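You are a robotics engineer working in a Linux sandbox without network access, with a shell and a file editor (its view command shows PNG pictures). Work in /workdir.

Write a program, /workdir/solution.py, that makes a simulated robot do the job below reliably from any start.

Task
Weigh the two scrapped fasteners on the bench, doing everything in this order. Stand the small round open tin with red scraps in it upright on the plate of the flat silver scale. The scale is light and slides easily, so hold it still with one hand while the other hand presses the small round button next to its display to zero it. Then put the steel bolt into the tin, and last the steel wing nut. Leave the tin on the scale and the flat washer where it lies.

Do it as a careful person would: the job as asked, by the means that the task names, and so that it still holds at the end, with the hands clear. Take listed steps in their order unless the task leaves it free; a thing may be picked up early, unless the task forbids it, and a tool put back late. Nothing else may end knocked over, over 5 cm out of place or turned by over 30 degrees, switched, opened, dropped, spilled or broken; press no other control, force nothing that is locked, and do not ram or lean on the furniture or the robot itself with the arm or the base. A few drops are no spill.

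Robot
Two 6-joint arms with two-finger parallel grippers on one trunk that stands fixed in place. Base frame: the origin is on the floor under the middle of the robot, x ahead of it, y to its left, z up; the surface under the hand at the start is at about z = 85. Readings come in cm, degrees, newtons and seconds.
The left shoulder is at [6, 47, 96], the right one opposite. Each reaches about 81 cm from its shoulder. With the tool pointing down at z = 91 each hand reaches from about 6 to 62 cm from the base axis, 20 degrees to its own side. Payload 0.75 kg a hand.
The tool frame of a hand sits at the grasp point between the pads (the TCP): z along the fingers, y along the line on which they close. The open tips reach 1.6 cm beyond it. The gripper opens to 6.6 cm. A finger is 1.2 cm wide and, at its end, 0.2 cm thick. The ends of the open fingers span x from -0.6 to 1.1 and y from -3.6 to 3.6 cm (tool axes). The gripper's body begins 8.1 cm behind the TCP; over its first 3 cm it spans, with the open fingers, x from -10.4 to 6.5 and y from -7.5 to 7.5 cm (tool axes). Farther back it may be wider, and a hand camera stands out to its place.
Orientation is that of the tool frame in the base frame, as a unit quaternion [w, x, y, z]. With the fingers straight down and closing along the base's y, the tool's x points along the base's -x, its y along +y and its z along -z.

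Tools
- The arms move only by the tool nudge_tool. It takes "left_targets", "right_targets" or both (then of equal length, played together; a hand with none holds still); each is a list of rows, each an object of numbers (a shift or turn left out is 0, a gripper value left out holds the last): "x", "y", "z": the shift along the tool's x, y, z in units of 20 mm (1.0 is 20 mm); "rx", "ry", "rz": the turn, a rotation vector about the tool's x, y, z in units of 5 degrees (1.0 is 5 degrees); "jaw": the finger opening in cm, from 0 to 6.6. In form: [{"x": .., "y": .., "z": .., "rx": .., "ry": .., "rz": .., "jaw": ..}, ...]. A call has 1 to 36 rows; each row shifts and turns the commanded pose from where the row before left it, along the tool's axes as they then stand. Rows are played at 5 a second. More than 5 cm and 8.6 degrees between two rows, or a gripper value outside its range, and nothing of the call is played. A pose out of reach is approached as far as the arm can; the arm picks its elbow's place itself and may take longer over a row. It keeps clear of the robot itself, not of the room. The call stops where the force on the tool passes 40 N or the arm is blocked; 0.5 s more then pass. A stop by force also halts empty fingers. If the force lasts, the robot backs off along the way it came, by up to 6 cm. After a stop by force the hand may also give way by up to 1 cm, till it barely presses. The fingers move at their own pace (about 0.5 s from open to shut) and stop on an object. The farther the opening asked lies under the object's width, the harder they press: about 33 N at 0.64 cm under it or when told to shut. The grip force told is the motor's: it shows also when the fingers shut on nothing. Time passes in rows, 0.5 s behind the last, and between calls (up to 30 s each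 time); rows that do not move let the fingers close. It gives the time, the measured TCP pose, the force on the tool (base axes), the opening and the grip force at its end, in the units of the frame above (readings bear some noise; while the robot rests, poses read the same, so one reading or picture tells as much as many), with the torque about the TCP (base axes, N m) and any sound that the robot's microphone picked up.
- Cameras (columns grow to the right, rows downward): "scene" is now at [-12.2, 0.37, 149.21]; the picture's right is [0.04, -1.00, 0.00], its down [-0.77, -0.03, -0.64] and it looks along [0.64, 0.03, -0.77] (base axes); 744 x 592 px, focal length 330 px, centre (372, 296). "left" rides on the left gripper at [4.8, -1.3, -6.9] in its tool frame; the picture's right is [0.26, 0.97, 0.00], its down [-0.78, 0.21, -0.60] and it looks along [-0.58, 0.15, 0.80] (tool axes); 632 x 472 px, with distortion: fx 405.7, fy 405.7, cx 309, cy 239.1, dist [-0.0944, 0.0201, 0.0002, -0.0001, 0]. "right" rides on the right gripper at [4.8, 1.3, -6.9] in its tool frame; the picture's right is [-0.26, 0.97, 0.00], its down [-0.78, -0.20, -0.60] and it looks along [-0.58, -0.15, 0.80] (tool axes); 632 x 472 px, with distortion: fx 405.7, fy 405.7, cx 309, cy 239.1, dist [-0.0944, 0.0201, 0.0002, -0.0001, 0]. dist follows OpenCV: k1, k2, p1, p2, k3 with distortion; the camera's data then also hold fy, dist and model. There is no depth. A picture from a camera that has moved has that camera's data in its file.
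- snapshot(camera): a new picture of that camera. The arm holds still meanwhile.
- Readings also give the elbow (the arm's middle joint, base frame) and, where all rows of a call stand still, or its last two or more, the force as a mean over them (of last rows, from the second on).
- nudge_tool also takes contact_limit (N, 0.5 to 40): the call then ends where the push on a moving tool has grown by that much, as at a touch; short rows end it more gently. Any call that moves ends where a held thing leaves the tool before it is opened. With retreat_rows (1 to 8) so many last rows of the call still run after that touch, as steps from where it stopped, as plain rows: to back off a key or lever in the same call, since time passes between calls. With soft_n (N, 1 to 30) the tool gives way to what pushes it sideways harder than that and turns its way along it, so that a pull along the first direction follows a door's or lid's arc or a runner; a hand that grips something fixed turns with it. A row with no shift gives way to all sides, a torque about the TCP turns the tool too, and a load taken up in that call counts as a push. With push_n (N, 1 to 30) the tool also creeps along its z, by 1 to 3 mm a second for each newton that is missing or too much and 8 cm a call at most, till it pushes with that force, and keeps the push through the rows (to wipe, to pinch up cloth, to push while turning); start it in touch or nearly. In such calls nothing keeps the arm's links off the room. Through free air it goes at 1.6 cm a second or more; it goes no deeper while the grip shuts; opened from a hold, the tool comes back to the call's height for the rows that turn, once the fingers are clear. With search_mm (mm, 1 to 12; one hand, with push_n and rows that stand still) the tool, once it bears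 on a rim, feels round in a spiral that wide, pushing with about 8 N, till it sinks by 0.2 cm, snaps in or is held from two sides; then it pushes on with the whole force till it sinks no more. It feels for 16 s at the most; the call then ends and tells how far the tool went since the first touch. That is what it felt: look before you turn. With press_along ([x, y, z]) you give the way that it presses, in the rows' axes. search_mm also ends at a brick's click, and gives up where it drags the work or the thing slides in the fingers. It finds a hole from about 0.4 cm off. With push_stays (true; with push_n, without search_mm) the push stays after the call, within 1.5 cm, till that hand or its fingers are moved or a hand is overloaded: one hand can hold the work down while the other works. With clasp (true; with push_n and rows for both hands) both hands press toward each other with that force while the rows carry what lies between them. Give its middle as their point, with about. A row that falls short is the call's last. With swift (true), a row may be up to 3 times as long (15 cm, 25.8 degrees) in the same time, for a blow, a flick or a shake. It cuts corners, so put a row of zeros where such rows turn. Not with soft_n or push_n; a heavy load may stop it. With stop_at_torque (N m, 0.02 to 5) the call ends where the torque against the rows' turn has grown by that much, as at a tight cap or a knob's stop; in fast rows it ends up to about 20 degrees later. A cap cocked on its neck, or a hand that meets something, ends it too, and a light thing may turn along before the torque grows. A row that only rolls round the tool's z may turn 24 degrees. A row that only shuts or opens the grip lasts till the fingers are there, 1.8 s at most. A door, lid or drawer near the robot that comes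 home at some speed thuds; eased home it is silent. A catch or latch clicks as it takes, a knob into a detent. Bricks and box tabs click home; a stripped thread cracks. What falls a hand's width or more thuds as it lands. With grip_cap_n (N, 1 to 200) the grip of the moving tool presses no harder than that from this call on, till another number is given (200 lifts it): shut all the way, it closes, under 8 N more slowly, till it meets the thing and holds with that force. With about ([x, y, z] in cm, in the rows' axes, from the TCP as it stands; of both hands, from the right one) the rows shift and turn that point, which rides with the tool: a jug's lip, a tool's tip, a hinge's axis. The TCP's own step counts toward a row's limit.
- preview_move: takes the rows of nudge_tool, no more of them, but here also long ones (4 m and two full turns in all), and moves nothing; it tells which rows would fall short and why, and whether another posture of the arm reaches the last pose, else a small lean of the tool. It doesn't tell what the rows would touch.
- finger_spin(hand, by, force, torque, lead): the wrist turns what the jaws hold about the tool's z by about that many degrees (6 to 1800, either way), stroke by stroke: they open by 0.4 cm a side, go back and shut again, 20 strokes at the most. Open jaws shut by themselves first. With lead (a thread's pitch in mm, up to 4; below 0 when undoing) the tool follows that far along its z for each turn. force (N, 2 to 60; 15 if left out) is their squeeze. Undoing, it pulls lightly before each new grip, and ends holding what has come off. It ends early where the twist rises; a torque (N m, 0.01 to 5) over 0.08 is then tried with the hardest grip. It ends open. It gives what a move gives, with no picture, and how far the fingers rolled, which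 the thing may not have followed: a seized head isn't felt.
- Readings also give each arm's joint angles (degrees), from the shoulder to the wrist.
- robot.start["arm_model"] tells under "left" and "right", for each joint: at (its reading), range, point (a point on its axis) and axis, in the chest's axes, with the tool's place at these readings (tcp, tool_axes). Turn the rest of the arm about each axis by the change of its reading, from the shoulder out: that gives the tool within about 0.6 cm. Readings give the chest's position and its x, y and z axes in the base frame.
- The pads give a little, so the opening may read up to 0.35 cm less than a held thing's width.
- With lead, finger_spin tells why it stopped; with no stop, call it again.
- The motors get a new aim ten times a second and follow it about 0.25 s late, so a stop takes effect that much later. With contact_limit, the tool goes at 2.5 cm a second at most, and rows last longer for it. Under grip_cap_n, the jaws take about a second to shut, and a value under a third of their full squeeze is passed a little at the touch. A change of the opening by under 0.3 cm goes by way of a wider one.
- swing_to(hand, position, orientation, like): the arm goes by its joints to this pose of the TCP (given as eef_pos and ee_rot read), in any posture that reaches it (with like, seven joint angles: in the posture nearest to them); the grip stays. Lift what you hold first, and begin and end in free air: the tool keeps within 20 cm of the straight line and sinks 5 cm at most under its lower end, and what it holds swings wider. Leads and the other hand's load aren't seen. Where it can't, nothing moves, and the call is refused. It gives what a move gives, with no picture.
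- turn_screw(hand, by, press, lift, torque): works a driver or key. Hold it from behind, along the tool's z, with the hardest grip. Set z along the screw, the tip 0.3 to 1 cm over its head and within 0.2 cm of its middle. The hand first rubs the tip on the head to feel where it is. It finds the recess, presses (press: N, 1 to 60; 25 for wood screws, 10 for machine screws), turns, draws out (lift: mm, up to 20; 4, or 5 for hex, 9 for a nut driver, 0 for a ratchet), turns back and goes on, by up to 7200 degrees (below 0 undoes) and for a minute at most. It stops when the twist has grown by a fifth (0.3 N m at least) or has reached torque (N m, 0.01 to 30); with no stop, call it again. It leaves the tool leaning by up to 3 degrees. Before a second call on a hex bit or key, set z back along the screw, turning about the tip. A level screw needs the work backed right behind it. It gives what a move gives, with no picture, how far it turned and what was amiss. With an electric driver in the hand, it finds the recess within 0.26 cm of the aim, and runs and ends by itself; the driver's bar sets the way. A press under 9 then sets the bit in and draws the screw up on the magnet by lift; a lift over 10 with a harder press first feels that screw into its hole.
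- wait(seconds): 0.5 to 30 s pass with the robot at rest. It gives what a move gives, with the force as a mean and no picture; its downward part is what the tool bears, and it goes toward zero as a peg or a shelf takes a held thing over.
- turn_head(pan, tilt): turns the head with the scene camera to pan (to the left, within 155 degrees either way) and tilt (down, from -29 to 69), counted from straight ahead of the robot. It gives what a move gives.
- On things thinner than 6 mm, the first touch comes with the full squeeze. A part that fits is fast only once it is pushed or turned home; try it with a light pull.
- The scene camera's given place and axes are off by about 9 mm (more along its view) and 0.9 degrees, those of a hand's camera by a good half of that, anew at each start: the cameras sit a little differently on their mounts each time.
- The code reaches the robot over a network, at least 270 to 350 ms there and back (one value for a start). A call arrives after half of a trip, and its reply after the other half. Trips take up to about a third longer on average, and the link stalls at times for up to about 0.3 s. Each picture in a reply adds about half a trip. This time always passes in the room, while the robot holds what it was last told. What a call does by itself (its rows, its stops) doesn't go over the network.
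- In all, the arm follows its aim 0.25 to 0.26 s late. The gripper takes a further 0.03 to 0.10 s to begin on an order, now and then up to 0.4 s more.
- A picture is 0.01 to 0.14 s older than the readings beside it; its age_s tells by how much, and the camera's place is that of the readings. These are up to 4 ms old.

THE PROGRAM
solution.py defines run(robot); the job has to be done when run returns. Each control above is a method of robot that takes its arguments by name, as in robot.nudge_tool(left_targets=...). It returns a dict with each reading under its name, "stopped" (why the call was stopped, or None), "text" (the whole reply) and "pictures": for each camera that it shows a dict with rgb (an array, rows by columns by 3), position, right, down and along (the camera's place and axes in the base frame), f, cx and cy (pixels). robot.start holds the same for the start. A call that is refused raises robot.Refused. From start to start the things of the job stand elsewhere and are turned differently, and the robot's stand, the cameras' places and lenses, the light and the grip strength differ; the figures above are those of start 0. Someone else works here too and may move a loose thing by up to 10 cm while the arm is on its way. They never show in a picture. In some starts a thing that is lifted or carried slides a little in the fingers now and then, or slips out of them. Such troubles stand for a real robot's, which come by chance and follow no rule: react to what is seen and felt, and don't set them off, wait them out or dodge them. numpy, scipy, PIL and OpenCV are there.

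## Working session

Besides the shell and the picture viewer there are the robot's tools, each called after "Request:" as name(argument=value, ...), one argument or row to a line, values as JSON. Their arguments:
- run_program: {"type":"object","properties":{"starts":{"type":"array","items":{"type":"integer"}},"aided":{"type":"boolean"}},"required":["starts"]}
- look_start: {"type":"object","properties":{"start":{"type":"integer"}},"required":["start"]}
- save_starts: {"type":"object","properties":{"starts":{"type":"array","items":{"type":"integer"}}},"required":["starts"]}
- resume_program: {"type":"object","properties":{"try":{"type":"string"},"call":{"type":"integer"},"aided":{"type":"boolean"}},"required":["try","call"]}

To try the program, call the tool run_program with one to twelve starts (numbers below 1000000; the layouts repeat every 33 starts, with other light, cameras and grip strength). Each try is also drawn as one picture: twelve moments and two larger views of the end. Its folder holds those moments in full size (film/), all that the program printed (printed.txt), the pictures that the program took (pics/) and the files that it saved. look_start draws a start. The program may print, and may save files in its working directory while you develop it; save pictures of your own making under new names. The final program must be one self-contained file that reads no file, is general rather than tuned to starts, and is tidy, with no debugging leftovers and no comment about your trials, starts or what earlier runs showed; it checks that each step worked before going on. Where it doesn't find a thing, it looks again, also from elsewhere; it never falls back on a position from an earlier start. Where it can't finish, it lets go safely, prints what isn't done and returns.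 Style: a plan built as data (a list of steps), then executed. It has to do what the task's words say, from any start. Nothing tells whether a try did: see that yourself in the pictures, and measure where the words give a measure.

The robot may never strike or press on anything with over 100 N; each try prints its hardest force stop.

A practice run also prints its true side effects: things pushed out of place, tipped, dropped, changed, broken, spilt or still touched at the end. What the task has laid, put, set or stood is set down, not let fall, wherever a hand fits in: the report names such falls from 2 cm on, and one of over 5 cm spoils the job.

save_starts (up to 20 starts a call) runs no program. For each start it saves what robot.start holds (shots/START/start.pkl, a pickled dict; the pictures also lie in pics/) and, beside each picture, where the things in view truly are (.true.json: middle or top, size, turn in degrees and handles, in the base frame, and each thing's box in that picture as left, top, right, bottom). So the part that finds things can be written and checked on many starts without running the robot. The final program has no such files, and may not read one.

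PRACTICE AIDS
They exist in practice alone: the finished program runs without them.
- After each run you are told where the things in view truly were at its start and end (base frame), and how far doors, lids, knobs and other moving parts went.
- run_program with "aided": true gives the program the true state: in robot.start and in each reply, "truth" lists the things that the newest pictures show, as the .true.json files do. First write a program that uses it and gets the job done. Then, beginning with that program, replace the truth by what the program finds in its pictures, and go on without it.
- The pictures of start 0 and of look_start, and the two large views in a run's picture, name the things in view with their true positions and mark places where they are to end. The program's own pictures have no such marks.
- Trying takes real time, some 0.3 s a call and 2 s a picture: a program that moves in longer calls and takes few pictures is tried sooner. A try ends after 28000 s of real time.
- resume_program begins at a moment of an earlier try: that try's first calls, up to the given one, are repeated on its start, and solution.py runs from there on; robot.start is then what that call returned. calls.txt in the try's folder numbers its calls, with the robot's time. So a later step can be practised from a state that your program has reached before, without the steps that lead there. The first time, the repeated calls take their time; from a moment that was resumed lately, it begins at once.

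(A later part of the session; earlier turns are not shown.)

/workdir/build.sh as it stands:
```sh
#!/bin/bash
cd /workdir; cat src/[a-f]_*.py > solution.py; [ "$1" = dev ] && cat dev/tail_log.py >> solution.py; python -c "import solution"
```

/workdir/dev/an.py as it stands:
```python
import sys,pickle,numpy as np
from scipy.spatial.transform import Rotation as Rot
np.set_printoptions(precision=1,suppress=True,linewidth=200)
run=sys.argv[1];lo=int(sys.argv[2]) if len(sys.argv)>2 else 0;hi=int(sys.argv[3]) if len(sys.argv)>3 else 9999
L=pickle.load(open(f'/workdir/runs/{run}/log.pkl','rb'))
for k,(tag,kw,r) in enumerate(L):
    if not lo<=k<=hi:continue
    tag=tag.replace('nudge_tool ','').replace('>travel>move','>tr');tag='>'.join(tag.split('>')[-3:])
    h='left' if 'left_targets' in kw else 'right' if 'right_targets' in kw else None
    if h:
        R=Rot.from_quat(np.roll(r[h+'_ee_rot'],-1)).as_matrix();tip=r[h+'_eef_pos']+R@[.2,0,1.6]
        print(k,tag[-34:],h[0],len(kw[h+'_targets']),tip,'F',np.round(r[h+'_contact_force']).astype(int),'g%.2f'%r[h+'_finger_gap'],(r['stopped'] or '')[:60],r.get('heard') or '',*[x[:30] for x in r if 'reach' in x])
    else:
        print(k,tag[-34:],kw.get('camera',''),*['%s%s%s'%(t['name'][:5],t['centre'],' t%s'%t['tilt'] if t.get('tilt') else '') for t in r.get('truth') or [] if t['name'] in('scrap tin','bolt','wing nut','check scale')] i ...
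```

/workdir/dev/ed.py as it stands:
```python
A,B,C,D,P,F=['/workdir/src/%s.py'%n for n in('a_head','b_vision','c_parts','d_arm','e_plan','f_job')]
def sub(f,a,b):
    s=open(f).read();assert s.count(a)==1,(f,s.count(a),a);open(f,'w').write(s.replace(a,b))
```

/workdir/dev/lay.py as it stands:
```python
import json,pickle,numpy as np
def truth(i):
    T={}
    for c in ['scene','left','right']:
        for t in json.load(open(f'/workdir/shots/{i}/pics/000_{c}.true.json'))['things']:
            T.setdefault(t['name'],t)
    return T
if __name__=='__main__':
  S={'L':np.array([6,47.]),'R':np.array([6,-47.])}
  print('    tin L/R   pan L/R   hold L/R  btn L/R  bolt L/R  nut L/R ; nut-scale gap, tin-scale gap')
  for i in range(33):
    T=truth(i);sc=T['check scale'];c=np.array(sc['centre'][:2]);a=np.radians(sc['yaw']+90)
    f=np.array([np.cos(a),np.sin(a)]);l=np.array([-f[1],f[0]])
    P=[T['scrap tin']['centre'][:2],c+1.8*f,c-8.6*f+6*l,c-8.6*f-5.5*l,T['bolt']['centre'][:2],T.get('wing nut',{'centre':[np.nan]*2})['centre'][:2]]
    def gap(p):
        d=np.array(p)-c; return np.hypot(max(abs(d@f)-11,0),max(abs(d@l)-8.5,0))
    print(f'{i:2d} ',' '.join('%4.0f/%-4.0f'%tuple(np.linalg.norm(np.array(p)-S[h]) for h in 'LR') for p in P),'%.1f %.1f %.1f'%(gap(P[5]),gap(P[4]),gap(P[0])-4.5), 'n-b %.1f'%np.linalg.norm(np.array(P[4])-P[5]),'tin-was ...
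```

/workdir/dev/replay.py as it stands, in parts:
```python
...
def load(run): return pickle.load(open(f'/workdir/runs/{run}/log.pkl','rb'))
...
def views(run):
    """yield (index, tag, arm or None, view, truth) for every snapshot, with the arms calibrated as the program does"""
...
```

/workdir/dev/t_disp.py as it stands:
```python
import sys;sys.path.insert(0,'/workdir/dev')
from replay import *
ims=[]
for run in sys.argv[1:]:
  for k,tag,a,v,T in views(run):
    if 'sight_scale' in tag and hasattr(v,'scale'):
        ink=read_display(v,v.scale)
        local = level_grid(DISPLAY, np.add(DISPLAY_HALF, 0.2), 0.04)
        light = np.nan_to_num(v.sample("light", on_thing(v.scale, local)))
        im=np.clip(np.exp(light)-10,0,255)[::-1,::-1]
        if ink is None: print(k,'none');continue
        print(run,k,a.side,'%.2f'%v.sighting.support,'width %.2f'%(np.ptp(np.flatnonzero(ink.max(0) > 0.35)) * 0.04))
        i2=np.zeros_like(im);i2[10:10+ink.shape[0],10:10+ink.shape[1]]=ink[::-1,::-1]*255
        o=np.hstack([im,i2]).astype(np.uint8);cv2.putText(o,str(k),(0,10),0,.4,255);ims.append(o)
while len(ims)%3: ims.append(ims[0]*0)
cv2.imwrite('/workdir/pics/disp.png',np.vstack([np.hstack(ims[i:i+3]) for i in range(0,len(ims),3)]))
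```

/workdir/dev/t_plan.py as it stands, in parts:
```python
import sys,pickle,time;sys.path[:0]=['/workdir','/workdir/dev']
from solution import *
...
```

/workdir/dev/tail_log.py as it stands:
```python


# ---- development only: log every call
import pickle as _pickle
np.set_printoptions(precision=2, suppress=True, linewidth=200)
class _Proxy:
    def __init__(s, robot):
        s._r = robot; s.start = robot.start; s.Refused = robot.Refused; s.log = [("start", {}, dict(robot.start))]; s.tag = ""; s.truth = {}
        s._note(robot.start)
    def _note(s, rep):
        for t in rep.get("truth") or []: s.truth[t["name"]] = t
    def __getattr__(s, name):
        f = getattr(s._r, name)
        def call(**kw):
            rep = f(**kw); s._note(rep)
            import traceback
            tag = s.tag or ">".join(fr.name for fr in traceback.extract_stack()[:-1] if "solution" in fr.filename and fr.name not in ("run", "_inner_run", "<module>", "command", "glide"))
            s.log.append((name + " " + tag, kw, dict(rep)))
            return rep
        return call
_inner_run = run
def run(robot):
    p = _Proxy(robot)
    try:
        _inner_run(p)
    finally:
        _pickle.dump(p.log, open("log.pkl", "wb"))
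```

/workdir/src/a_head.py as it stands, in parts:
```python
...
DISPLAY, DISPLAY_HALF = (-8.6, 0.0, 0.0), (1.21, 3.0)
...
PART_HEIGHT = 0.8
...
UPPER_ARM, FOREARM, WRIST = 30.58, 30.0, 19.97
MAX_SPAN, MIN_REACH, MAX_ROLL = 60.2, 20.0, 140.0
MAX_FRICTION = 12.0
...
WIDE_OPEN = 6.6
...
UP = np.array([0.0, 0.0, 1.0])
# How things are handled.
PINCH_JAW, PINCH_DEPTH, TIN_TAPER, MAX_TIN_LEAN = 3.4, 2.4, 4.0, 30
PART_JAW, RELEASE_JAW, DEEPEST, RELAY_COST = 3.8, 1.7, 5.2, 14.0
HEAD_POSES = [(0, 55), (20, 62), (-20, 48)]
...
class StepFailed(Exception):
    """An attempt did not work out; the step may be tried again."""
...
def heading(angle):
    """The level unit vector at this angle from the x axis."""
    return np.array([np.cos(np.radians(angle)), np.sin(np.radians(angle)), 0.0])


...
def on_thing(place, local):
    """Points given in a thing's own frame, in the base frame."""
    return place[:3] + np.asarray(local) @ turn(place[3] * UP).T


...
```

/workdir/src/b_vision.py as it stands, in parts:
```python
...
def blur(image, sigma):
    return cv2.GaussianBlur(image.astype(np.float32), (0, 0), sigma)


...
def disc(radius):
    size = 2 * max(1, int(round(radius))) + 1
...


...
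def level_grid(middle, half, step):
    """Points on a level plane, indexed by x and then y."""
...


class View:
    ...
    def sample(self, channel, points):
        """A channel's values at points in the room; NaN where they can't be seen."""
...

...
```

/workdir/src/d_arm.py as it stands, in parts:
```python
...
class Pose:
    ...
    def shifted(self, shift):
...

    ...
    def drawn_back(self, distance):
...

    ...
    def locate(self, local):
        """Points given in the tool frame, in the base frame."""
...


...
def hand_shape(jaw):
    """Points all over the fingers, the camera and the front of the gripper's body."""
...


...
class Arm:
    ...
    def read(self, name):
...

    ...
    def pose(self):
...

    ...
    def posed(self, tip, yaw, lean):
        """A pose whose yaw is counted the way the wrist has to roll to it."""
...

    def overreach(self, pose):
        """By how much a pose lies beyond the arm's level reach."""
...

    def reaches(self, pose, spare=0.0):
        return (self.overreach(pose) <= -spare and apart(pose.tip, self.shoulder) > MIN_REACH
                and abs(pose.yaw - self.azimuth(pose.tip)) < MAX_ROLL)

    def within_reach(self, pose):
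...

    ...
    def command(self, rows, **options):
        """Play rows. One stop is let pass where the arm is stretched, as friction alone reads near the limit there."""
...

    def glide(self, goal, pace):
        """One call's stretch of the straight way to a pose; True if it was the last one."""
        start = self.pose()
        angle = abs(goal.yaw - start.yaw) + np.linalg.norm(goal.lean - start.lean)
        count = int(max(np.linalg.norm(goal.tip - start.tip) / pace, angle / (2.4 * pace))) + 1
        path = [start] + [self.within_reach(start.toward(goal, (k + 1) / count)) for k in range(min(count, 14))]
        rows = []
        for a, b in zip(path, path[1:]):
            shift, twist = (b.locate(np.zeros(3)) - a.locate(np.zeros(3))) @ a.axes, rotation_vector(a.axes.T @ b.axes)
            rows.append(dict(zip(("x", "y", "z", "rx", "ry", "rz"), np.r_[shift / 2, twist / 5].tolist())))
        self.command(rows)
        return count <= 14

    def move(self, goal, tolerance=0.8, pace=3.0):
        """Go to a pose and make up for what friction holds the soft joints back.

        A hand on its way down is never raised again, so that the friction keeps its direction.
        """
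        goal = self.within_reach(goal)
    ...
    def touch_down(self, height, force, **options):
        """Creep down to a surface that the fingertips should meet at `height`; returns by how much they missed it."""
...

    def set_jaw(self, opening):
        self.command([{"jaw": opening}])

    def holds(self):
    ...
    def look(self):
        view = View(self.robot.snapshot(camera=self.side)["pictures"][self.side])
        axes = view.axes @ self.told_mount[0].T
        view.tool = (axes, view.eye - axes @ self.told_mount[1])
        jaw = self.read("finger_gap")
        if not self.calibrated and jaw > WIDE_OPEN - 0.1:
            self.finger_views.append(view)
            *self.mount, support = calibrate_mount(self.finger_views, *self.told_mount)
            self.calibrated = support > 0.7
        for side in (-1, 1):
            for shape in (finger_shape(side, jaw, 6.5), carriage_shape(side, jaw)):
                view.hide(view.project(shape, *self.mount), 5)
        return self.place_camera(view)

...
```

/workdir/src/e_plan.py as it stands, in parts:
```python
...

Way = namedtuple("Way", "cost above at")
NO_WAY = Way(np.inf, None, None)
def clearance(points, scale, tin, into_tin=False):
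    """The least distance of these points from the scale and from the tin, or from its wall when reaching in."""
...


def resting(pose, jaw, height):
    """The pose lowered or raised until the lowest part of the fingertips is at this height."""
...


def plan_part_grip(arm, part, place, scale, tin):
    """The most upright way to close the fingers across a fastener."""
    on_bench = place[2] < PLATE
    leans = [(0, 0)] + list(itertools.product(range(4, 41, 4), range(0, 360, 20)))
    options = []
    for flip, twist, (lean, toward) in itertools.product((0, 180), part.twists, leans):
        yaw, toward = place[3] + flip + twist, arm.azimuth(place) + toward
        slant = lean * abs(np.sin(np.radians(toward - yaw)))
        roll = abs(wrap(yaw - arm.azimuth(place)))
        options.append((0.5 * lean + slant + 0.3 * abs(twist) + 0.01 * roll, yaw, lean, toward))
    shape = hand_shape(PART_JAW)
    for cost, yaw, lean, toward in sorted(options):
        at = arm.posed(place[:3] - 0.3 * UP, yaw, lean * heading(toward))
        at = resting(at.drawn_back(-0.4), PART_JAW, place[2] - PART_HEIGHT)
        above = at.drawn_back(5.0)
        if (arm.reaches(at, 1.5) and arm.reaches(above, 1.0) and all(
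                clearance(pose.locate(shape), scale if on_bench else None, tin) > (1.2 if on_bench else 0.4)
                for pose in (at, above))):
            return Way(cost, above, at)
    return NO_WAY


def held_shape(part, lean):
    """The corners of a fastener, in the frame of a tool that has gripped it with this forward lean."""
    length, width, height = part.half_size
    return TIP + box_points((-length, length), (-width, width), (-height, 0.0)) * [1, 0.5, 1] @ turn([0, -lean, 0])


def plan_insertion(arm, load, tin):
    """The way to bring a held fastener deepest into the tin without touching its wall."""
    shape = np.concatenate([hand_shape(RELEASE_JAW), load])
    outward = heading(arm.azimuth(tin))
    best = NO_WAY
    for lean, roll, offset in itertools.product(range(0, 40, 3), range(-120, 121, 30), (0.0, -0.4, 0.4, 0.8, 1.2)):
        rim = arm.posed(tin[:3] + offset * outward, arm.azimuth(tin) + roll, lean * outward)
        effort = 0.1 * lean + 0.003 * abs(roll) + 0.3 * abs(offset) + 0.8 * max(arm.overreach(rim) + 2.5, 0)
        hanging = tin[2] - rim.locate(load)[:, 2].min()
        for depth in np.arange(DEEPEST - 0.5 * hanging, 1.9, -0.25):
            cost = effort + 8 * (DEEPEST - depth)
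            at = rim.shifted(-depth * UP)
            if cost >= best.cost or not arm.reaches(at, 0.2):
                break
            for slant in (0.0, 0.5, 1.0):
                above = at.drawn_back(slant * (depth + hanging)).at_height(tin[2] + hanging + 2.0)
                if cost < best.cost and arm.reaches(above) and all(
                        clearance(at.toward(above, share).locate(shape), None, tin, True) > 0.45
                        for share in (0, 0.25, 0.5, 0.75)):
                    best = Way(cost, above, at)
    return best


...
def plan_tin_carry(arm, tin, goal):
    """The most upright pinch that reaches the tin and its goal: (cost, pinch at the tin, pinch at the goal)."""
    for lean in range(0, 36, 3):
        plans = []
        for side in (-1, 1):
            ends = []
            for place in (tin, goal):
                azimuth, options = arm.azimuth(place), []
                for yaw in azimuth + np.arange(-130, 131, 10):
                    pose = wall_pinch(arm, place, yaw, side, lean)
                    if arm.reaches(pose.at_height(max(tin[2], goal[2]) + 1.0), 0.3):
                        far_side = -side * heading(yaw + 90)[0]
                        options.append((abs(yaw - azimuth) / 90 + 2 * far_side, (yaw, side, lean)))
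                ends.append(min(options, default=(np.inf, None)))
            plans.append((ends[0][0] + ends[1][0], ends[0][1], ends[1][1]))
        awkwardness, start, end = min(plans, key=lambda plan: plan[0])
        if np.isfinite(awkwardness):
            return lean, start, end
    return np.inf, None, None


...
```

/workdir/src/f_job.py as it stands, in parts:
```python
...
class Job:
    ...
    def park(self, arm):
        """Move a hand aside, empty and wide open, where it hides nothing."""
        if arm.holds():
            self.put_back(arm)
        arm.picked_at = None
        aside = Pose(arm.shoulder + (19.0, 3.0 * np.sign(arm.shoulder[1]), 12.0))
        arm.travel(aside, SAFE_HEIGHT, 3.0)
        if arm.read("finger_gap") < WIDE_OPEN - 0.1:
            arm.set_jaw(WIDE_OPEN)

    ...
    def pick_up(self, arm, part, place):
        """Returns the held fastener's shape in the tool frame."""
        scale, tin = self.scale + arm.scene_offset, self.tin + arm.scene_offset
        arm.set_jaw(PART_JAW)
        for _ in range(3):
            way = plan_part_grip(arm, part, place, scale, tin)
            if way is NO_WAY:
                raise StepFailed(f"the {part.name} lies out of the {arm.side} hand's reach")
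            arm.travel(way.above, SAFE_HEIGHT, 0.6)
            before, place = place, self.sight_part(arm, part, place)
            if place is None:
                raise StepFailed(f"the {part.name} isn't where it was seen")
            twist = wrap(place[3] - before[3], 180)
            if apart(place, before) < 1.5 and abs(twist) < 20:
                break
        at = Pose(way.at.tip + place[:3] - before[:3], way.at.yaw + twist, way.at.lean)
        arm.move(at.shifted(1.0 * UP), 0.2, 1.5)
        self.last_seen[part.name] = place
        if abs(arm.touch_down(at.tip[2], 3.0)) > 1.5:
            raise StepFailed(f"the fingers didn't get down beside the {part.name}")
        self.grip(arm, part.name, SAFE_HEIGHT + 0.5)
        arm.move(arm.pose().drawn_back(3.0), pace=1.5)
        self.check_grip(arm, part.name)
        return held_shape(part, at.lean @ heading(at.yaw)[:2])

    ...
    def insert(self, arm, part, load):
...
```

```bash
cd /workdir && python - <<'E'
import sys;sys.path.insert(0,'/workdir/dev')
from ed import *
sub(A,'MAX_ROLL = 60.2,','MAX_ROLL = 59.5,')
s=open(D).read();i=s.index('    def glide(');j=s.index('        rows = []\n')
open(D,'w').write(s[:i]+'''    def glide(self, goal, pace):
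        """One call's stretch of the straight way to a pose, slow where the elbow is nearly straight.

        Returns True if it was the last stretch.
        """
        start = self.pose()

        def along(shares):
            return [start] + [self.within_reach(start.toward(goal, share)) for share in shares[1:]]

        shares = np.linspace(0, 1, 21)
        bends = np.minimum([self.elbow_bend(pose) for pose in along(shares)], 42)
        angle = abs(goal.yaw - start.yaw) + np.linalg.norm(goal.lean - start.lean)
        even = max(np.linalg.norm(goal.tip - start.tip), angle / 2.4, 0.01) / pace / 20
        rows_needed = np.r_[0, np.cumsum(np.maximum(even, np.abs(np.diff(bends)) / 1.6))]
        count = int(rows_needed[-1]) + 1
        path = along(np.interp(np.linspace(0, rows_needed[-1], count + 1)[:17], rows_needed, shares))
'''+s[j:])
sub(D,'return count <= 14','return count == len(rows)')
sub(D,'''    def reaches(self''','''    def elbow_bend(self, pose):
        span = np.linalg.norm(pose.locate(-WRIST * UP) - self.shoulder)
        return 2 * np.degrees(np.arccos(min(span / (UPPER_ARM + FOREARM), 1)))

    def reaches(self''')
sub(P,'Way = namedtuple("Way", "cost above at")','Way = namedtuple("Way", "cost above at jaw", defaults=[None])')
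s=open(P).read();i=s.index('    shape = hand_shape(PART_JAW)');j=s.index('def held_shape')
open(P,'w').write(s[:i]+'''    for jaw, margin, penalty in ((PART_JAW, 1.2, 0), (NARROW_JAW, 0.2, 20)):
        shape = hand_shape(jaw)
        for cost, yaw, lean, toward in sorted(options):
            at = arm.posed(place[:3] - 0.3 * UP, yaw, lean * heading(toward))
            at = resting(at.drawn_back(-0.4), jaw, place[2] - PART_HEIGHT)
            above = at.drawn_back(5.0)
            if arm.reaches(at, 0.9) and arm.reaches(above, 0.5) and all(
                    clearance(pose.locate(shape), scale if on_bench else None, tin) > margin for pose in (at, above)):
                return Way(cost + penalty, above, at, jaw)
    return NO_WAY


'''+s[j:])
sub(A,'PART_JAW, RELEASE_JAW, DEEPEST, RELAY_COST = 3.8, 1.7,','PART_JAW, NARROW_JAW, RELEASE_JAW, DEEPEST, RELAY_COST = 3.8, 2.3, 1.7,')
sub(F,'''        arm.move(at.shifted(1.0 * UP), 0.2, 1.5)
        self.last_seen[part.name] = place
        if abs(arm.touch_down(at.tip[2], 3.0)) > 1.5:
            raise StepFailed(f"the fingers didn't get down beside the {part.name}")
''','''        arm.set_jaw(way.jaw)
        arm.move(at.shifted(1.0 * UP), 0.2, 1.5)
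        self.last_seen[part.name] = place
        if abs(arm.touch_down(at.tip[2], 3.0)) > 1.5:
            raise StepFailed(f"the fingers didn't get down beside the {part.name}")
        if abs(at.axes[2, 1]) > 0.1:
            # Slanted fingers leave the bench as they close, so they follow it down once more.
            arm.set_jaw(1.8)
            arm.touch_down(at.tip[2], 3.0)
''')
sub(D,'''    def set_jaw(self, opening):
        self.command([{"jaw": opening}])''','''    def set_jaw(self, opening):
        if abs(opening - self.read("finger_gap")) > 0.15:
            self.command([{"jaw": opening}])''')
sub(F,'''        if arm.read("finger_gap") < WIDE_OPEN - 0.1:
            arm.set_jaw(WIDE_OPEN)''','''        arm.set_jaw(WIDE_OPEN)''')
sub(D,'jaw > WIDE_OPEN - 0.1','jaw > WIDE_OPEN - 0.15')
sub(P,'0.8 * max(arm.overreach(rim) + 2.5, 0)','0.8 * max(arm.overreach(rim) + 2.0, 0)')
sub(P,'for lean in range(0, 36, 3):','for lean in range(0, 40, 3):')
sub(A,'3.4, 2.4, 4.0, 30','3.4, 2.4, 4.0, 33')
E
./build.sh dev; python dev/t_plan.py | cut -c1-120 | sed -n '2p;6,8p;13p;16,18p;20p;26,28p;32p'
```

```text
 1 tin l RELAY lean 0 yaw -67>-72 side 1 hold 3 press 0 | r g0/0 in 18 z90.0 | r g0/0 in 14 z89.6 3.7s
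 5 tin l  lean 0 yaw -69>-86 side 1 hold 0 press 0 | r RELAY g0/0 in 9 z89.1 | r RELAY g0/0 in 9 z89.0 2.7s
 6 tin l RELAY lean 0 yaw -67>-72 side 1 hold 6 press 0 | r g0/0 in 18 z90.0 | r g0/0 in 18 z89.6 3.0s
 7 tin l  lean 6 yaw -75>-104 side 1 hold 0 press 0 | r g0/0 in 27 z91.0 | r g0/0 in 27 z91.0 3.9s
12 tin l  lean 0 yaw -69>-86 side 1 hold 0 press 27 | l g8/4 in 12 z89.7 | l g0/0 in 12 z89.0 1.8s
15 tin l  lean 24 yaw -73>-76 side 1 hold 0 press 0 | r g0/0 in 24 z90.4 | r g20/30 in 24 z90.5 4.4s
16 tin l  lean 0 yaw -75>-102 side 1 hold 0 press 0 | l g0/0 in 12 z89.9 | l g23/12 in 14 z89.5 2.8s
17 tin l  lean 30 yaw -72>-74 side 1 hold 0 press 0 | r g0/0 in 33 z91.6 | r g0/0 in 30 z91.6 4.6s
19 tin l  lean 27 yaw -67>-68 side 1 hold 0 press 0 | r g0/0 in 18 z90.0 | r g0/0 in 18 z89.6 4.4s
25 tin l  lean 12 yaw -75>-88 side 1 hold 0 press 12 | l g12/7 in 18 z90.0 | r RELAY g0/0 in 21 z89.9 2.8s
26 tin l  lean 0 yaw -71>-127 side 1 hold 0 press 0 | r g0/0 in 23 z90.4 | r g3/3 in 23 z90.4 4.5s
27 tin l  lean 33 yaw -68>-71 side 1 hold 0 press 0 | r g0/0 in 9 z89.1 | r g0/0 in 12 z89.0 3.0s
31 tin l  lean 30 yaw -71>-70 side 1 hold 0 press 0 | r g0/0 in 12 z89.9 | r g0/0 in 15 z89.6 4.1s
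```

Request:
run_program(
  starts=[137,139,143,145,146,148,154,155],
  aided=true,
)

```text
start 137: the program ran to its end; ended at 375 s after 203 calls; force stops 0; side effects: none; picture: runs/011_start137/film.png
truly, at the start (base frame, cm): scrap tin middle [34.0, 42.4, 88.5], turned 85.0 degrees; check scale pan top [47.5, 6.2, 86.8], turned -62.0 degrees; check scale middle [45.9, 5.3, 85.9], turned -62.0 degrees; check scale tare button middle [41.0, -3.6, 86.9], slid to -0.0 (shut 0.0, open 0.2); bolt middle [28.6, -21.5, 85.9], turned 115.0 degrees; wing nut middle [40.5, -18.4, 86.0], turned -131.0 degrees; washer middle [27.0, 28.1, 85.1], turned -90.0 degrees; used post cap middle [35.9, 41.6, 86.0], turned 85.0 degrees; used post cap middle [34.0, 42.4, 86.0], turned 85.0 degrees; used post cap middle [32.1, 43.2, 86.0], turned 85.0 degrees; right bench drawer middle [37.9, 5.0, 71.9], slid to 0.0 (shut 0.0, open 38.0)
truly, at the end (base frame, cm): scrap tin middle [46.0, 4.2, 90.3], turned 72.0 degrees; check scale pan top [47.5, 6.1, 86.8], turned -61.0 degrees; check scale middle [45.9, 5.3, 85.9], turned -61.0 degrees; check scale tare button middle [41.0, -3.7, 86.9], slid to -0.0 (shut 0.0, open 0.2); bolt middle [46.2, 3.8, 89.2], turned 138.0 degrees; washer middle [27.0, 28.1, 85.1], turned -90.0 degrees; dark tray middle [61.5, 48.0, 87.5], turned -88.0 degrees
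truly, parts that move: check scale tare button slides from 0 (shut) to 2 (open) mm: -0 at the start, -0 to 1.5 on the way, -0 at the end; right bench drawer slides from 0 (shut) to 380 (open) mm: 0 at the start, 0 to 0 on the way, 0 at the end; power switch of the date coder turns from 8 (shut) to -8 (open) degrees: 8 at the start, 8 to 8 on the way, 8 at the end; lane dial turns from -135 (shut) to 135 (open) degrees: -135 at the start, -135 to -135 on the way, -135 at the end; direction dial turns from -40 (shut) to 40 (open) degrees: 40 at the start, 40 to 40 on the way, 40 at the end
Done: stand the tin on the scale
Done: hold the scale and zero it
Trying to put the bolt into the tin: the bolt isn't where it was seen
Done: put the bolt into the tin
Done: put the wing nut into the tin
Done: leave the tin on the scale with the hands clear

start 139: the program ran to its end; ended at 292 s after 163 calls; force stops 1, the hardest at 40 N; side effects: none; picture: runs/011_start139/film.png
truly, at the start (base frame, cm): scrap tin middle [32.8, 34.4, 88.5], turned 104.0 degrees; check scale pan top [51.2, 4.3, 86.8], turned -110.0 degrees; check scale middle [49.5, 4.9, 85.9], turned -110.0 degrees; check scale tare button middle [39.6, 2.6, 86.9], slid to -0.0 (shut 0.0, open 0.2); bolt middle [33.9, -19.4, 85.9], turned 165.0 degrees; wing nut middle [44.3, -25.6, 86.0], turned -36.0 degrees; washer middle [27.0, 23.3, 85.1], turned -90.0 degrees; used post cap middle [30.7, 34.5, 86.0], turned 104.0 degrees; used post cap middle [32.8, 34.4, 86.0], turned 104.0 degrees; used post cap middle [34.9, 34.3, 86.0], turned 104.0 degrees; right bench drawer middle [37.9, 5.0, 71.9], slid to 0.0 (shut 0.0, open 38.0)
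truly, at the end (base frame, cm): scrap tin middle [49.3, 3.0, 90.3], turned 48.0 degrees; check scale middle [49.5, 4.9, 85.9], turned -110.0 degrees; check scale tare button middle [39.6, 2.6, 86.9], slid to -0.0 (shut 0.0, open 0.2); bolt middle [49.4, 3.2, 89.0], turned -129.0 degrees; washer middle [27.0, 23.3, 85.1], turned -90.0 degrees; dark tray middle [61.5, 48.0, 87.5], turned -89.0 degrees
truly, parts that move: check scale tare button slides from 0 (shut) to 2 (open) mm: -0 at the start, -0 to 2 on the way, -0 at the end; right bench drawer slides from 0 (shut) to 380 (open) mm: 0 at the start, 0 to 0 on the way, 0 at the end; power switch of the date coder turns from 8 (shut) to -8 (open) degrees: 8 at the start, 8 to 8 on the way, 8 at the end; lane dial turns from -135 (shut) to 135 (open) degrees: -135 at the start, -135 to -135 on the way, -135 at the end; direction dial turns from -40 (shut) to 40 (open) degrees: 40 at the start, 40 to 40 on the way, 40 at the end; START key slides from 0 (shut) to 5 (open) mm: -0 at the start, -0 to -0 on the way, -0 at the end; STOP key slides from 0 (shut) to 5 (open) mm: -0 at the start, -0 to -0 on the way, -0 at the end
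Done: stand the tin on the scale
Done: hold the scale and zero it
Done: put the bolt into the tin
Done: put the wing nut into the tin
Done: leave the tin on the scale with the hands clear

start 143: the program ran to its end; ended at 308 s after 174 calls; force stops 0; side effects: none; picture: runs/011_start143/film.png
truly, at the start (base frame, cm): scrap tin middle [33.4, 56.5, 88.5], turned 75.0 degrees; check scale pan top [36.1, 17.5, 86.8], turned -96.0 degrees; check scale middle [34.3, 17.7, 85.9], turned -96.0 degrees; check scale tare button middle [25.1, 13.2, 86.9], slid to -0.0 (shut 0.0, open 0.2); bolt middle [44.0, -9.4, 85.9], turned -32.0 degrees; wing nut middle [56.1, 3.5, 86.0], turned 130.0 degrees; washer middle [27.0, 37.0, 85.1], turned -90.0 degrees; used post cap middle [35.2, 55.4, 86.0], turned 75.0 degrees; used post cap middle [33.4, 56.5, 86.0], turned 75.0 degrees; used post cap middle [31.6, 57.6, 86.0], turned 75.0 degrees
truly, at the end (base frame, cm): scrap tin middle [35.1, 15.4, 90.3], turned 69.0 degrees; check scale middle [34.3, 17.7, 85.9], turned -96.0 degrees; check scale tare button middle [25.2, 13.2, 86.9], slid to -0.0 (shut 0.0, open 0.2); bolt middle [28.2, -0.4, 85.9], turned -12.0 degrees; wing nut middle [35.4, 16.1, 89.1], turned 119.0 degrees; washer middle [27.0, 37.0, 85.1], turned -90.0 degrees; used post cap middle [34.9, 15.6, 87.8], turned 74.0 degrees; used post cap middle [36.6, 14.1, 87.8], turned 70.0 degrees; dark tray middle [61.5, 53.0, 87.5], turned -88.0 degrees
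truly, parts that move: check scale tare button slides from 0 (shut) to 2 (open) mm: -0 at the start, -0 to 2 on the way, -0 at the end; right bench drawer slides from 0 (shut) to 380 (open) mm: 0 at the start, 0 to 0 on the way, 0 at the end; lane dial turns from -135 (shut) to 135 (open) degrees: -135 at the start, -135 to -135 on the way, -135 at the end; direction dial turns from -40 (shut) to 40 (open) degrees: 40 at the start, 40 to 40 on the way, 40 at the end; power switch of the date coder turns from 8 (shut) to -8 (open) degrees: 8 at the start, 8 to 8 on the way, 8 at the end; lever of the date coder turns from 90 (shut) to 0 (open) degrees: 90 at the start, 90 to 90 on the way, 90 at the end; clamp dial turns from -40 (shut) to 40 (open) degrees: -40 at the start, -40 to -40 on the way, -40 at the end
Done: stand the tin on the scale
Done: hold the scale and zero it
Done: put the bolt into the tin
Done: put the wing nut into the tin
Done: leave the tin on the scale with the hands clear

start 145: the program ran to its end; ended at 273 s after 150 calls; force stops 0; side effects: none; picture: runs/011_start145/film.png
truly, at the start (base frame, cm): scrap tin middle [28.4, 37.1, 88.5], turned 174.0 degrees; check scale pan top [38.6, 2.3, 86.8], turned -80.0 degrees; check scale middle [36.8, 2.0, 85.9], turned -80.0 degrees; check scale tare button middle [29.3, -4.9, 86.9], slid to -0.0 (shut 0.0, open 0.2); bolt middle [22.9, -16.9, 85.9], turned -30.0 degrees; wing nut middle [50.8, -21.9, 86.0], turned 14.0 degrees; washer middle [27.0, 20.7, 85.1], turned -90.0 degrees; used post cap middle [28.4, 37.1, 86.0], turned 174.0 degrees; used post cap middle [29.2, 39.0, 86.0], turned 174.0 degrees; right bench drawer middle [37.9, 10.0, 71.9],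 slid to 0.0 (shut 0.0, open 38.0)
truly, at the end (base frame, cm): scrap tin middle [37.5, 0.3, 90.3], turned 178.0 degrees; check scale middle [36.8, 2.0, 85.9], turned -80.0 degrees; check scale tare button middle [29.3, -4.9, 86.9], slid to -0.0 (shut 0.0, open 0.2); bolt middle [38.3, -0.5, 88.9], turned -113.0 degrees; washer middle [27.0, 20.7, 85.1], turned -90.0 degrees; dark tray middle [61.5, 53.0, 87.5], turned -88.0 degrees
truly, parts that move: check scale tare button slides from 0 (shut) to 2 (open) mm: -0 at the start, -0 to 2 on the way, -0 at the end; right bench drawer slides from 0 (shut) to 380 (open) mm: 0 at the start, 0 to 0 on the way, 0 at the end; lane dial turns from -135 (shut) to 135 (open) degrees: -135 at the start, -135 to -135 on the way, -135 at the end; direction dial turns from -40 (shut) to 40 (open) degrees: 40 at the start, 40 to 40 on the way, 40 at the end; START key slides from 0 (shut) to 5 (open) mm: -0 at the start, -0 to -0 on the way, -0 at the end; STOP key slides from 0 (shut) to 5 (open) mm: -0 at the start, -0 to -0 on the way, -0 at the end; main switch of the conveyor turns from -40 (shut) to 40 (open) degrees: -40 at the start, -40 to -40 on the way, -40 at the end; clamp dial turns from -40 (shut) to 40 (open) degrees: -40 at the start, -40 to -40 on the way, -40 at the end
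Done: stand the tin on the scale
Done: hold the scale and zero it
Done: put the bolt into the tin
Done: put the wing nut into the tin
Done: leave the tin on the scale with the hands clear

start 146: the program ran to its end; ended at 267 s after 143 calls; force stops 0; side effects: none; picture: runs/011_start146/film.png
truly, at the start (base frame, cm): scrap tin middle [37.3, 19.5, 88.5], turned 86.0 degrees; check scale pan top [44.8, 4.7, 86.8], turned -90.0 degrees; check scale middle [43.0, 4.7, 85.9], turned -90.0 degrees; check scale tare button middle [34.4, -0.8, 86.9], slid to -0.0 (shut 0.0, open 0.2); bolt middle [22.7, -6.5, 85.9], turned -167.0 degrees; wing nut middle [45.3, -12.4, 86.0], turned 14.0 degrees; used post cap middle [35.3, 20.2, 86.0], turned 86.0 degrees; used post cap middle [37.3, 19.5, 86.0], turned 86.0 degrees; washer middle [27.0, 23.7, 85.1], turned -90.0 degrees; used post cap middle [39.3, 18.8, 86.0], turned 86.0 degrees; right bench drawer middle [37.9, 5.0, 71.9], slid to 0.0 (shut 0.0, open 38.0)
truly, at the end (base frame, cm): scrap tin middle [43.4, 2.6, 90.3], turned 65.0 degrees; check scale middle [43.0, 4.7, 85.9], turned -90.0 degrees; check scale tare button middle [34.4, -0.8, 86.9], slid to -0.0 (shut 0.0, open 0.2); bolt middle [42.6, 2.7, 89.0], turned 145.0 degrees; wing nut middle [44.9, 3.9, 88.6], turned 59.0 degrees; washer middle [27.0, 23.7, 85.1], turned -90.0 degrees; dark tray middle [61.5, 48.0, 87.5], turned -89.0 degrees
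truly, parts that move: check scale tare button slides from 0 (shut) to 2 (open) mm: -0 at the start, -0 to 2 on the way, -0 at the end; right bench drawer slides from 0 (shut) to 380 (open) mm: 0 at the start, 0 to 0 on the way, 0 at the end; power switch of the date coder turns from 8 (shut) to -8 (open) degrees: 8 at the start, 8 to 8 on the way, 8 at the end; lane dial turns from -135 (shut) to 135 (open) degrees: -135 at the start, -135 to -135 on the way, -135 at the end; direction dial turns from -40 (shut) to 40 (open) degrees: 40 at the start, 40 to 40 on the way, 40 at the end
Done: stand the tin on the scale
Done: hold the scale and zero it
Done: put the bolt into the tin
Done: put the wing nut into the tin
Done: leave the tin on the scale with the hands clear

start 148: the program ran to its end; ended at 352 s after 198 calls; force stops 0; side effects: none; picture: runs/011_start148/film.png
truly, at the start (base frame, cm): scrap tin middle [35.8, 54.6, 88.5], turned -45.0 degrees; check scale pan top [51.8, 7.1, 86.8], turned -96.0 degrees; check scale middle [50.0, 7.3, 85.9], turned -96.0 degrees; check scale tare button middle [40.9, 2.7, 86.9], slid to -0.0 (shut 0.0, open 0.2); bolt middle [25.0, 3.1, 85.9], turned -117.0 degrees; wing nut middle [40.0, -9.6, 86.0], turned 119.0 degrees; used post cap middle [34.0, 53.6, 86.0], turned -45.0 degrees; washer middle [27.0, 35.5, 85.1], turned -90.0 degrees; used post cap middle [35.8, 54.6, 86.0], turned -45.0 degrees; used post cap middle [37.6, 55.6, 86.0], turned -45.0 degrees; dark tray middle [61.5, 53.0, 87.5], turned -88.0 degrees
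truly, at the end (base frame, cm): scrap tin middle [50.5, 5.2, 90.3], turned -62.0 degrees; check scale middle [50.0, 7.3, 85.9], turned -96.0 degrees; check scale tare button middle [40.9, 2.6, 86.9], slid to -0.0 (shut 0.0, open 0.2); bolt middle [50.4, 5.4, 89.0], turned -64.0 degrees; wing nut middle [53.1, 4.7, 88.2], turned -94.0 degrees; washer middle [27.0, 35.5, 85.1], turned -90.0 degrees; dark tray middle [61.5, 53.0, 87.5], turned -88.0 degrees
truly, parts that move: check scale tare button slides from 0 (shut) to 2 (open) mm: -0 at the start, -0 to 2 on the way, -0 at the end; right bench drawer slides from 0 (shut) to 380 (open) mm: 0 at the start, 0 to 0 on the way, 0 at the end; power switch of the date coder turns from 8 (shut) to -8 (open) degrees: 8 at the start, 8 to 8 on the way, 8 at the end; lane dial turns from -135 (shut) to 135 (open) degrees: -135 at the start, -135 to -135 on the way, -135 at the end; clamp dial turns from -40 (shut) to 40 (open) degrees: -40 at the start, -40 to -40 on the way, -40 at the end; lever of the date coder turns from 90 (shut) to 0 (open) degrees: 90 at the start, 90 to 90 on the way, 90 at the end
Done: stand the tin on the scale
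Done: hold the scale and zero it
Done: put the bolt into the tin
Done: put the wing nut into the tin
Done: leave the tin on the scale with the hands clear

start 154: the program ran to its end; ended at 358 s after 210 calls; force stops 0; side effects: none; picture: runs/011_start154/film.png
truly, at the start (base frame, cm): scrap tin middle [35.9, 45.8, 88.5], turned 152.0 degrees; check scale pan top [39.4, 16.4, 86.8], turned -65.0 degrees; check scale middle [37.8, 15.6, 85.9], turned -65.0 degrees; check scale tare button middle [32.4, 6.9, 86.9], slid to -0.0 (shut 0.0, open 0.2); bolt middle [22.3, -15.2, 85.9], turned -150.0 degrees; wing nut middle [35.7, -12.0, 86.0], turned 63.0 degrees; used post cap middle [34.4, 44.3, 86.0], turned 152.0 degrees; used post cap middle [35.9, 45.8, 86.0], turned 152.0 degrees; used post cap middle [37.4, 47.3, 86.0], turned 152.0 degrees; washer middle [27.0, 34.3, 85.1], turned -90.0 degrees; dark tray middle [61.5, 53.0, 87.5], turned -88.0 degrees
truly, at the end (base frame, cm): scrap tin middle [38.5, 14.8, 90.3], turned 151.0 degrees; check scale middle [37.8, 15.6, 85.9], turned -65.0 degrees; check scale tare button middle [32.4, 6.9, 86.9], slid to -0.0 (shut 0.0, open 0.2); bolt middle [37.8, 15.2, 89.1], turned -46.0 degrees; wing nut middle [27.5, -2.3, 86.0], turned 78.0 degrees; washer middle [27.0, 34.3, 85.1], turned -90.0 degrees; used post cap middle [39.8, 16.3, 87.8], turned 151.0 degrees; dark tray middle [61.5, 53.0, 87.5], turned -88.0 degrees
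truly, parts that move: check scale tare button slides from 0 (shut) to 2 (open) mm: -0 at the start, -0 to 2 on the way, -0 at the end; right bench drawer slides from 0 (shut) to 380 (open) mm: 0 at the start, 0 to 0 on the way, 0 at the end; lane dial turns from -135 (shut) to 135 (open) degrees: -135 at the start, -135 to -135 on the way, -135 at the end
Done: stand the tin on the scale
Done: hold the scale and zero it
Done: put the bolt into the tin
Done: put the wing nut into the tin
Done: leave the tin on the scale with the hands clear

start 155: the program ran to its end; ended at 272 s after 153 calls; force stops 0; side effects: none; picture: runs/011_start155/film.png
truly, at the start (base frame, cm): scrap tin middle [35.7, 35.5, 88.5], turned 156.0 degrees; check scale pan top [38.3, 17.9, 86.8], turned -78.0 degrees; check scale middle [36.5, 17.5, 85.9], turned -78.0 degrees; check scale tare button middle [29.3, 10.3, 86.9], slid to -0.0 (shut 0.0, open 0.2); bolt middle [29.6, -11.4, 85.9], turned -58.0 degrees; wing nut middle [46.3, 3.5, 86.0], turned -5.0 degrees; used post cap middle [34.3, 33.9, 86.0], turned 156.0 degrees; washer middle [27.0, 32.7, 85.1], turned -90.0 degrees; used post cap middle [35.7, 35.5, 86.0], turned 156.0 degrees; used post cap middle [37.1, 37.1, 86.0], turned 156.0 degrees
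truly, at the end (base frame, cm): scrap tin middle [37.6, 15.4, 90.3], turned 151.0 degrees; check scale middle [36.5, 17.5, 85.9], turned -78.0 degrees; check scale tare button middle [29.3, 10.3, 86.9], slid to -0.0 (shut 0.0, open 0.2); bolt middle [36.7, 15.7, 89.0], turned -47.0 degrees; wing nut middle [35.8, 16.1, 90.0], turned -40.0 degrees; washer middle [27.0, 32.7, 85.1], turned -90.0 degrees; used post cap middle [39.0, 16.9, 87.8], turned 151.0 degrees; used post cap middle [37.8, 15.2, 87.8], turned 151.0 degrees; dark tray middle [61.5, 53.0, 87.5], turned -88.0 degrees
truly, parts that move: check scale tare button slides from 0 (shut) to 2 (open) mm: -0 at the start, -0 to 2 on the way, -0 at the end; right bench drawer slides from 0 (shut) to 380 (open) mm: 0 at the start, 0 to 0 on the way, 0 at the end; power switch of the date coder turns from 8 (shut) to -8 (open) degrees: 8 at the start, 8 to 8 on the way, 8 at the end; lane dial turns from -135 (shut) to 135 (open) degrees: -135 at the start, -135 to -135 on the way, -135 at the end
Done: stand the tin on the scale
Done: hold the scale and zero it
Done: put the bolt into the tin
Done: put the wing nut into the tin
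Done: leave the tin on the scale with the hands clear
```

```bash
cd /workdir && python dev/t_disp.py 011_start143 011_start154 | cut -c5-
```

```text
start143 6 left 0.96 width 2.88
start143 42 right 0.79 width 4.16
start143 47 left 0.89 width 4.12
start143 82 right 0.83 width 3.00
start143 122 right 0.83 width 2.88
start143 172 left 0.89 width 4.12
start154 6 left 0.95 width 2.88
start154 37 right 0.84 width 4.12
start154 41 left 0.91 width 4.12
start154 75 right 0.80 width 2.64
start154 115 right 0.80 width 2.64
start154 160 left 0.87 width 4.20
start154 197 right 0.80 width 4.04
```

View /workdir/pics/disp.png

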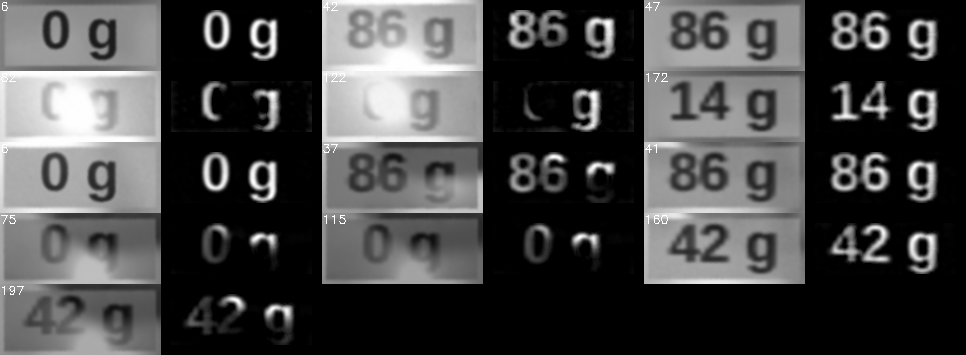

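```bash
cd /workdir && cat > dev/t_glare.py <<'E'
import sys,os;sys.path.insert(0,'/workdir/dev')
from replay import *
fn='/workdir/dev/disp.pkl';D=pickle.load(open(fn,'rb')) if os.path.exists(fn) else {}
for run in sys.argv[1:]:
  run=run.split('/')[-1]
  if run in D: continue
  D[run]=[]
  for k,tag,a,v,T in views(run):
    if hasattr(v,'scale'):
        local = level_grid(DISPLAY, np.subtract(DISPLAY_HALF, 0.2), 0.04)
        D[run].append((k,a.side,v.sample("light", on_thing(v.scale, local))))
pickle.dump(D,open(fn,'wb'))
rows=[]
for run,l in D.items():
  for k,side,light in l:
    if np.isnan(light).any(): print(run,k,'nan');continue
    light=blur(light,1.0);ground=morph_=cv2.morphologyEx(light,cv2.MORPH_CLOSE,disc(7));ink=ground-light
    g=np.ptp(ground[:,15:-15]);rows.append((g/ink.max(),g,ink.max(),light))
rows.sort(key=lambda r:r[0]);print(len(rows),np.percentile([r[0] for r in rows],[10,25,50,75,90]))
sel=rows[len(rows)//2::max(1,len(rows)//2//36)][-40:];ims=[]
for q,g,c,light in sel:
    o=np.clip(np.exp(light)-10,0,255)[::-1,::-1].astype(np.uint8);ink=cv2.morphologyEx(light,cv2.MORPH_BLACKHAT,disc(7))
    o=np.hstack([o,(ink/ink.max()*255)[::-1,::-1].astype(np.uint8)]);cv2.putText(o,'%.2f'%q,(142,10),0,.4,255);cv2.putText(o,'%.2f'%c,(142,45),0,.4,255);ims.append(o)
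while len(ims)%4: ims.append(ims[0]*0)
cv2.imwrite('/workdir/pics/disp.png',np.vstack([np.hstack(ims[i:i+4]) for i in range(0,len(ims),4)]))
E
python dev/t_glare.py runs/009_* runs/010_* runs/011_*; python dev/audit.py runs/011_* | cut -c5-
```

```text
122 [0.21 0.31 0.39 0.45 0.71]
start137 19:gripl 0.22 z89.2 L3 | 28:down z91.1 L4 | 58:click | 91:gripr 0.84 z85.0 L2 | 101:down z85.1 L3 | 120:bolt->[26.9 -1.3 85.9] | 121:bolt->[26.6 -5.3 85.9] | 122:bolt->[26.4 -8.2 85.9] | 144:gripl 0.84 z84.9 L6 | 156:in z88.9 L7 | 179:gripr 1.17 z85.0 L2 | 194:in z90.5 L26 | 194:g nut->[47.3  5.1 88.6]
start139 18:gripl 0.20 z89.2 L5 | 28:down z90.9 L5 | 62:click | 97:gripr 0.85 z85.1 L3 | 103:STOP[travel>move 40N] | 111:in z90.9 L29 | 136:gripr 1.19 z85.1 L4 | 153:in z90.5 L29 | 154:g nut->[51.6  3.  87.8]
start143 19:gripl 0.36 z89.4 L5 | 31:down z91.2 L3 | 66:click | 101:gripr 0.82 z85.2 L3 | 112:down z85.4 L4 | 149:gripl 1.16 z85.7 L29 | 166:in z88.8 L7
start145 19:gripl 0.36 z89.3 L5 | 30:down z91.2 L6 | 62:click | 90:gripr 0.83 z85.0 L2 | 102:in z88.6 L5 | 124:gripr 1.16 z85.0 L2 | 140:in z88.4 L7 | 141:g nut->[35.9  2.  87.7]
start146 17:gripl 0.23 z89.3 L2 | 27:down z91.2 L2 | 58:click | 92:gripl 1.73 z85.3 L2 | 104:in z89.3 L10 | 122:gripr 1.15 z84.9 L2 | 134:in z89.5 L20
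start148 18:gripl 0.32 z89.3 L3 | 29:down z90.9 L6 | 64:click | 98:gripl 0.84 z84.8 L4 | 111:in z89.8 L17 | 133:gripr 1.16 z84.9 L2 | 143:down z84.9 L2 | 168:gripl 1.16 z84.8 L4 | 189:in z89.3 L18
start154 17:gripl 0.32 z89.2 L1 | 27:down z90.7 L2 | 60:click | 93:gripr 0.83 z85.1 L4 | 103:down z85.1 L5 | 137:gripl 0.83 z85.2 L3 | 154:in z88.6 L3 | 177:gripr 1.15 z85.0 L4 | 187:down z85.1 L5
start155 18:gripl 0.31 z89.3 L4 | 29:down z91.0 L4 | 59:click | 93:gripl 0.83 z85.3 L20 | 108:in z88.9 L3 | 129:gripl 1.17 z85.1 L8 | 145:in z89.2 L4 | 145:g nut->[35.7 16.  90. ]
```

View /workdir/pics/disp.png

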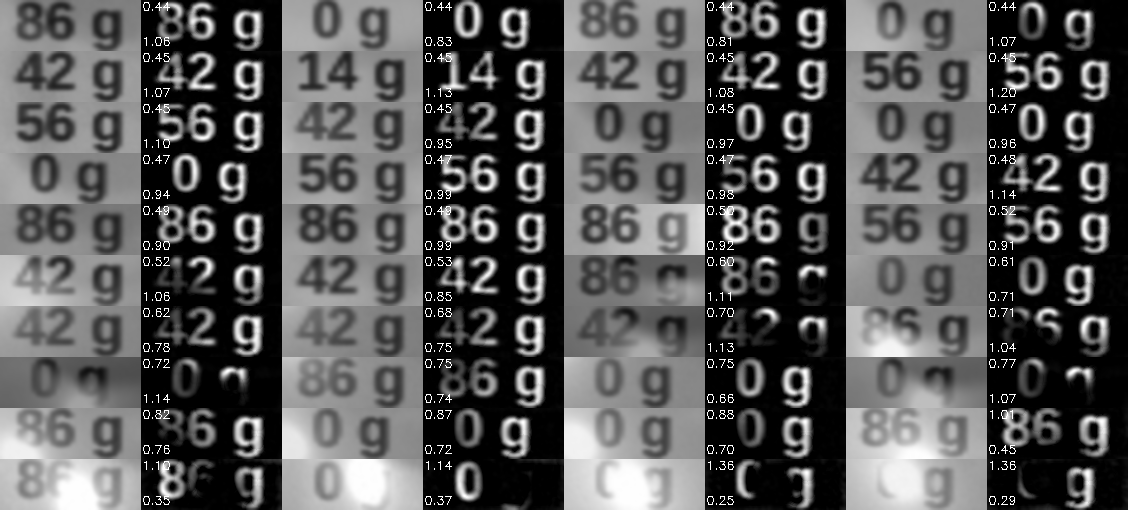

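```bash
cd /workdir && python dev/t_part.py 011_start146:81,82,83,84,85,86,87,88 | cut -c1-200; python dev/an.py 011_start146 78 104 | cut -c1-140 | grep -v ">tr "
```

```text
46 79 l b 0.7,-0.2,-4 | 85 l b 1.6,0.5,-2 | 
   [('1.7', '5.9', '2.0', '0.88')] direct 0.95
114 r w -0.7,0.1,3 | 118 r w -0.5,0.1,-0 | 
79 find_fastener>sight_part>look left scrap[43.5, 2.6, 90.3] check[43.0, 4.7, 85.9] bolt[22.7, -6.5, 85.9] wing [45.3, -12.4, 86.0]
80 put_in_tin>pick_up>set_jaw l 1 [21.2 -3.4 96. ] F [  6 -22   7] g3.80  
85 pick_up>sight_part>look left scrap[43.5, 2.6, 90.3] check[43.0, 4.7, 85.9] bolt[22.7, -6.5, 85.9] wing [45.3, -12.4, 86.0]
86 put_in_tin>pick_up>move l 6 [22.8 -6.4 85.3] F [  6 -25   6] g3.76  
87 put_in_tin>pick_up>move l 1 [22.8 -6.5 85.3] F [  6 -25   9] g3.74  
88 put_in_tin>pick_up>move l 1 [23.  -6.5 85.3] F [  2 -22   7] g3.76  
89 put_in_tin>pick_up>move l 1 [23.1 -6.5 85.3] F [-3 -4  4] g3.80  
90 put_in_tin>pick_up>touch_down l 6 [24.1 -6.3 85.3] F [  7 -24  14] g3.85  
91 put_in_tin>pick_up>touch_down l 6 [24.1 -6.3 85.3] F [  5 -17  14] g3.87  
92 pick_up>grip>set_jaw l 1 [24.1 -6.2 85.3] F [-1  0 11] g1.73  
93 put_in_tin>pick_up>move l 3 [24.2 -5.8 86.5] F [-7 20 -6] g1.73  
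94 put_in_tin>pick_up>move l 2 [24.2 -5.9 87. ] F [  8 -22  -1] g1.73  
95 put_in_tin>pick_up>move l 1 [24.3 -6.1 87.9] F [-1  4 -9] g1.73  
99 insert>sight_tin>look left scrap[43.5, 2.6, 90.3] check[43.0, 4.7, 85.9] bolt[42.5, 3.4, 96.6] t7 wing [45.3, -12.4, 86.0]
100 put_in_tin>insert>lower l 5 [43.7  2.  93.4] F [ 17 -20   7] g1.73  
101 put_in_tin>insert>lower l 5 [43.5  2.1 90.9] F [ 24 -29   4] g1.73  
102 put_in_tin>insert>lower l 3 [43.8  1.9 89.6] F [ 20 -24   2] g1.73  
103 put_in_tin>insert>lower l 1 [43.9  2.  89.2] F [ 21 -25   5] g1.73  
104 insert>let_go>set_jaw l 1 [43.9  2.  89.3] F [  8 -12  -2] g2.02  
```

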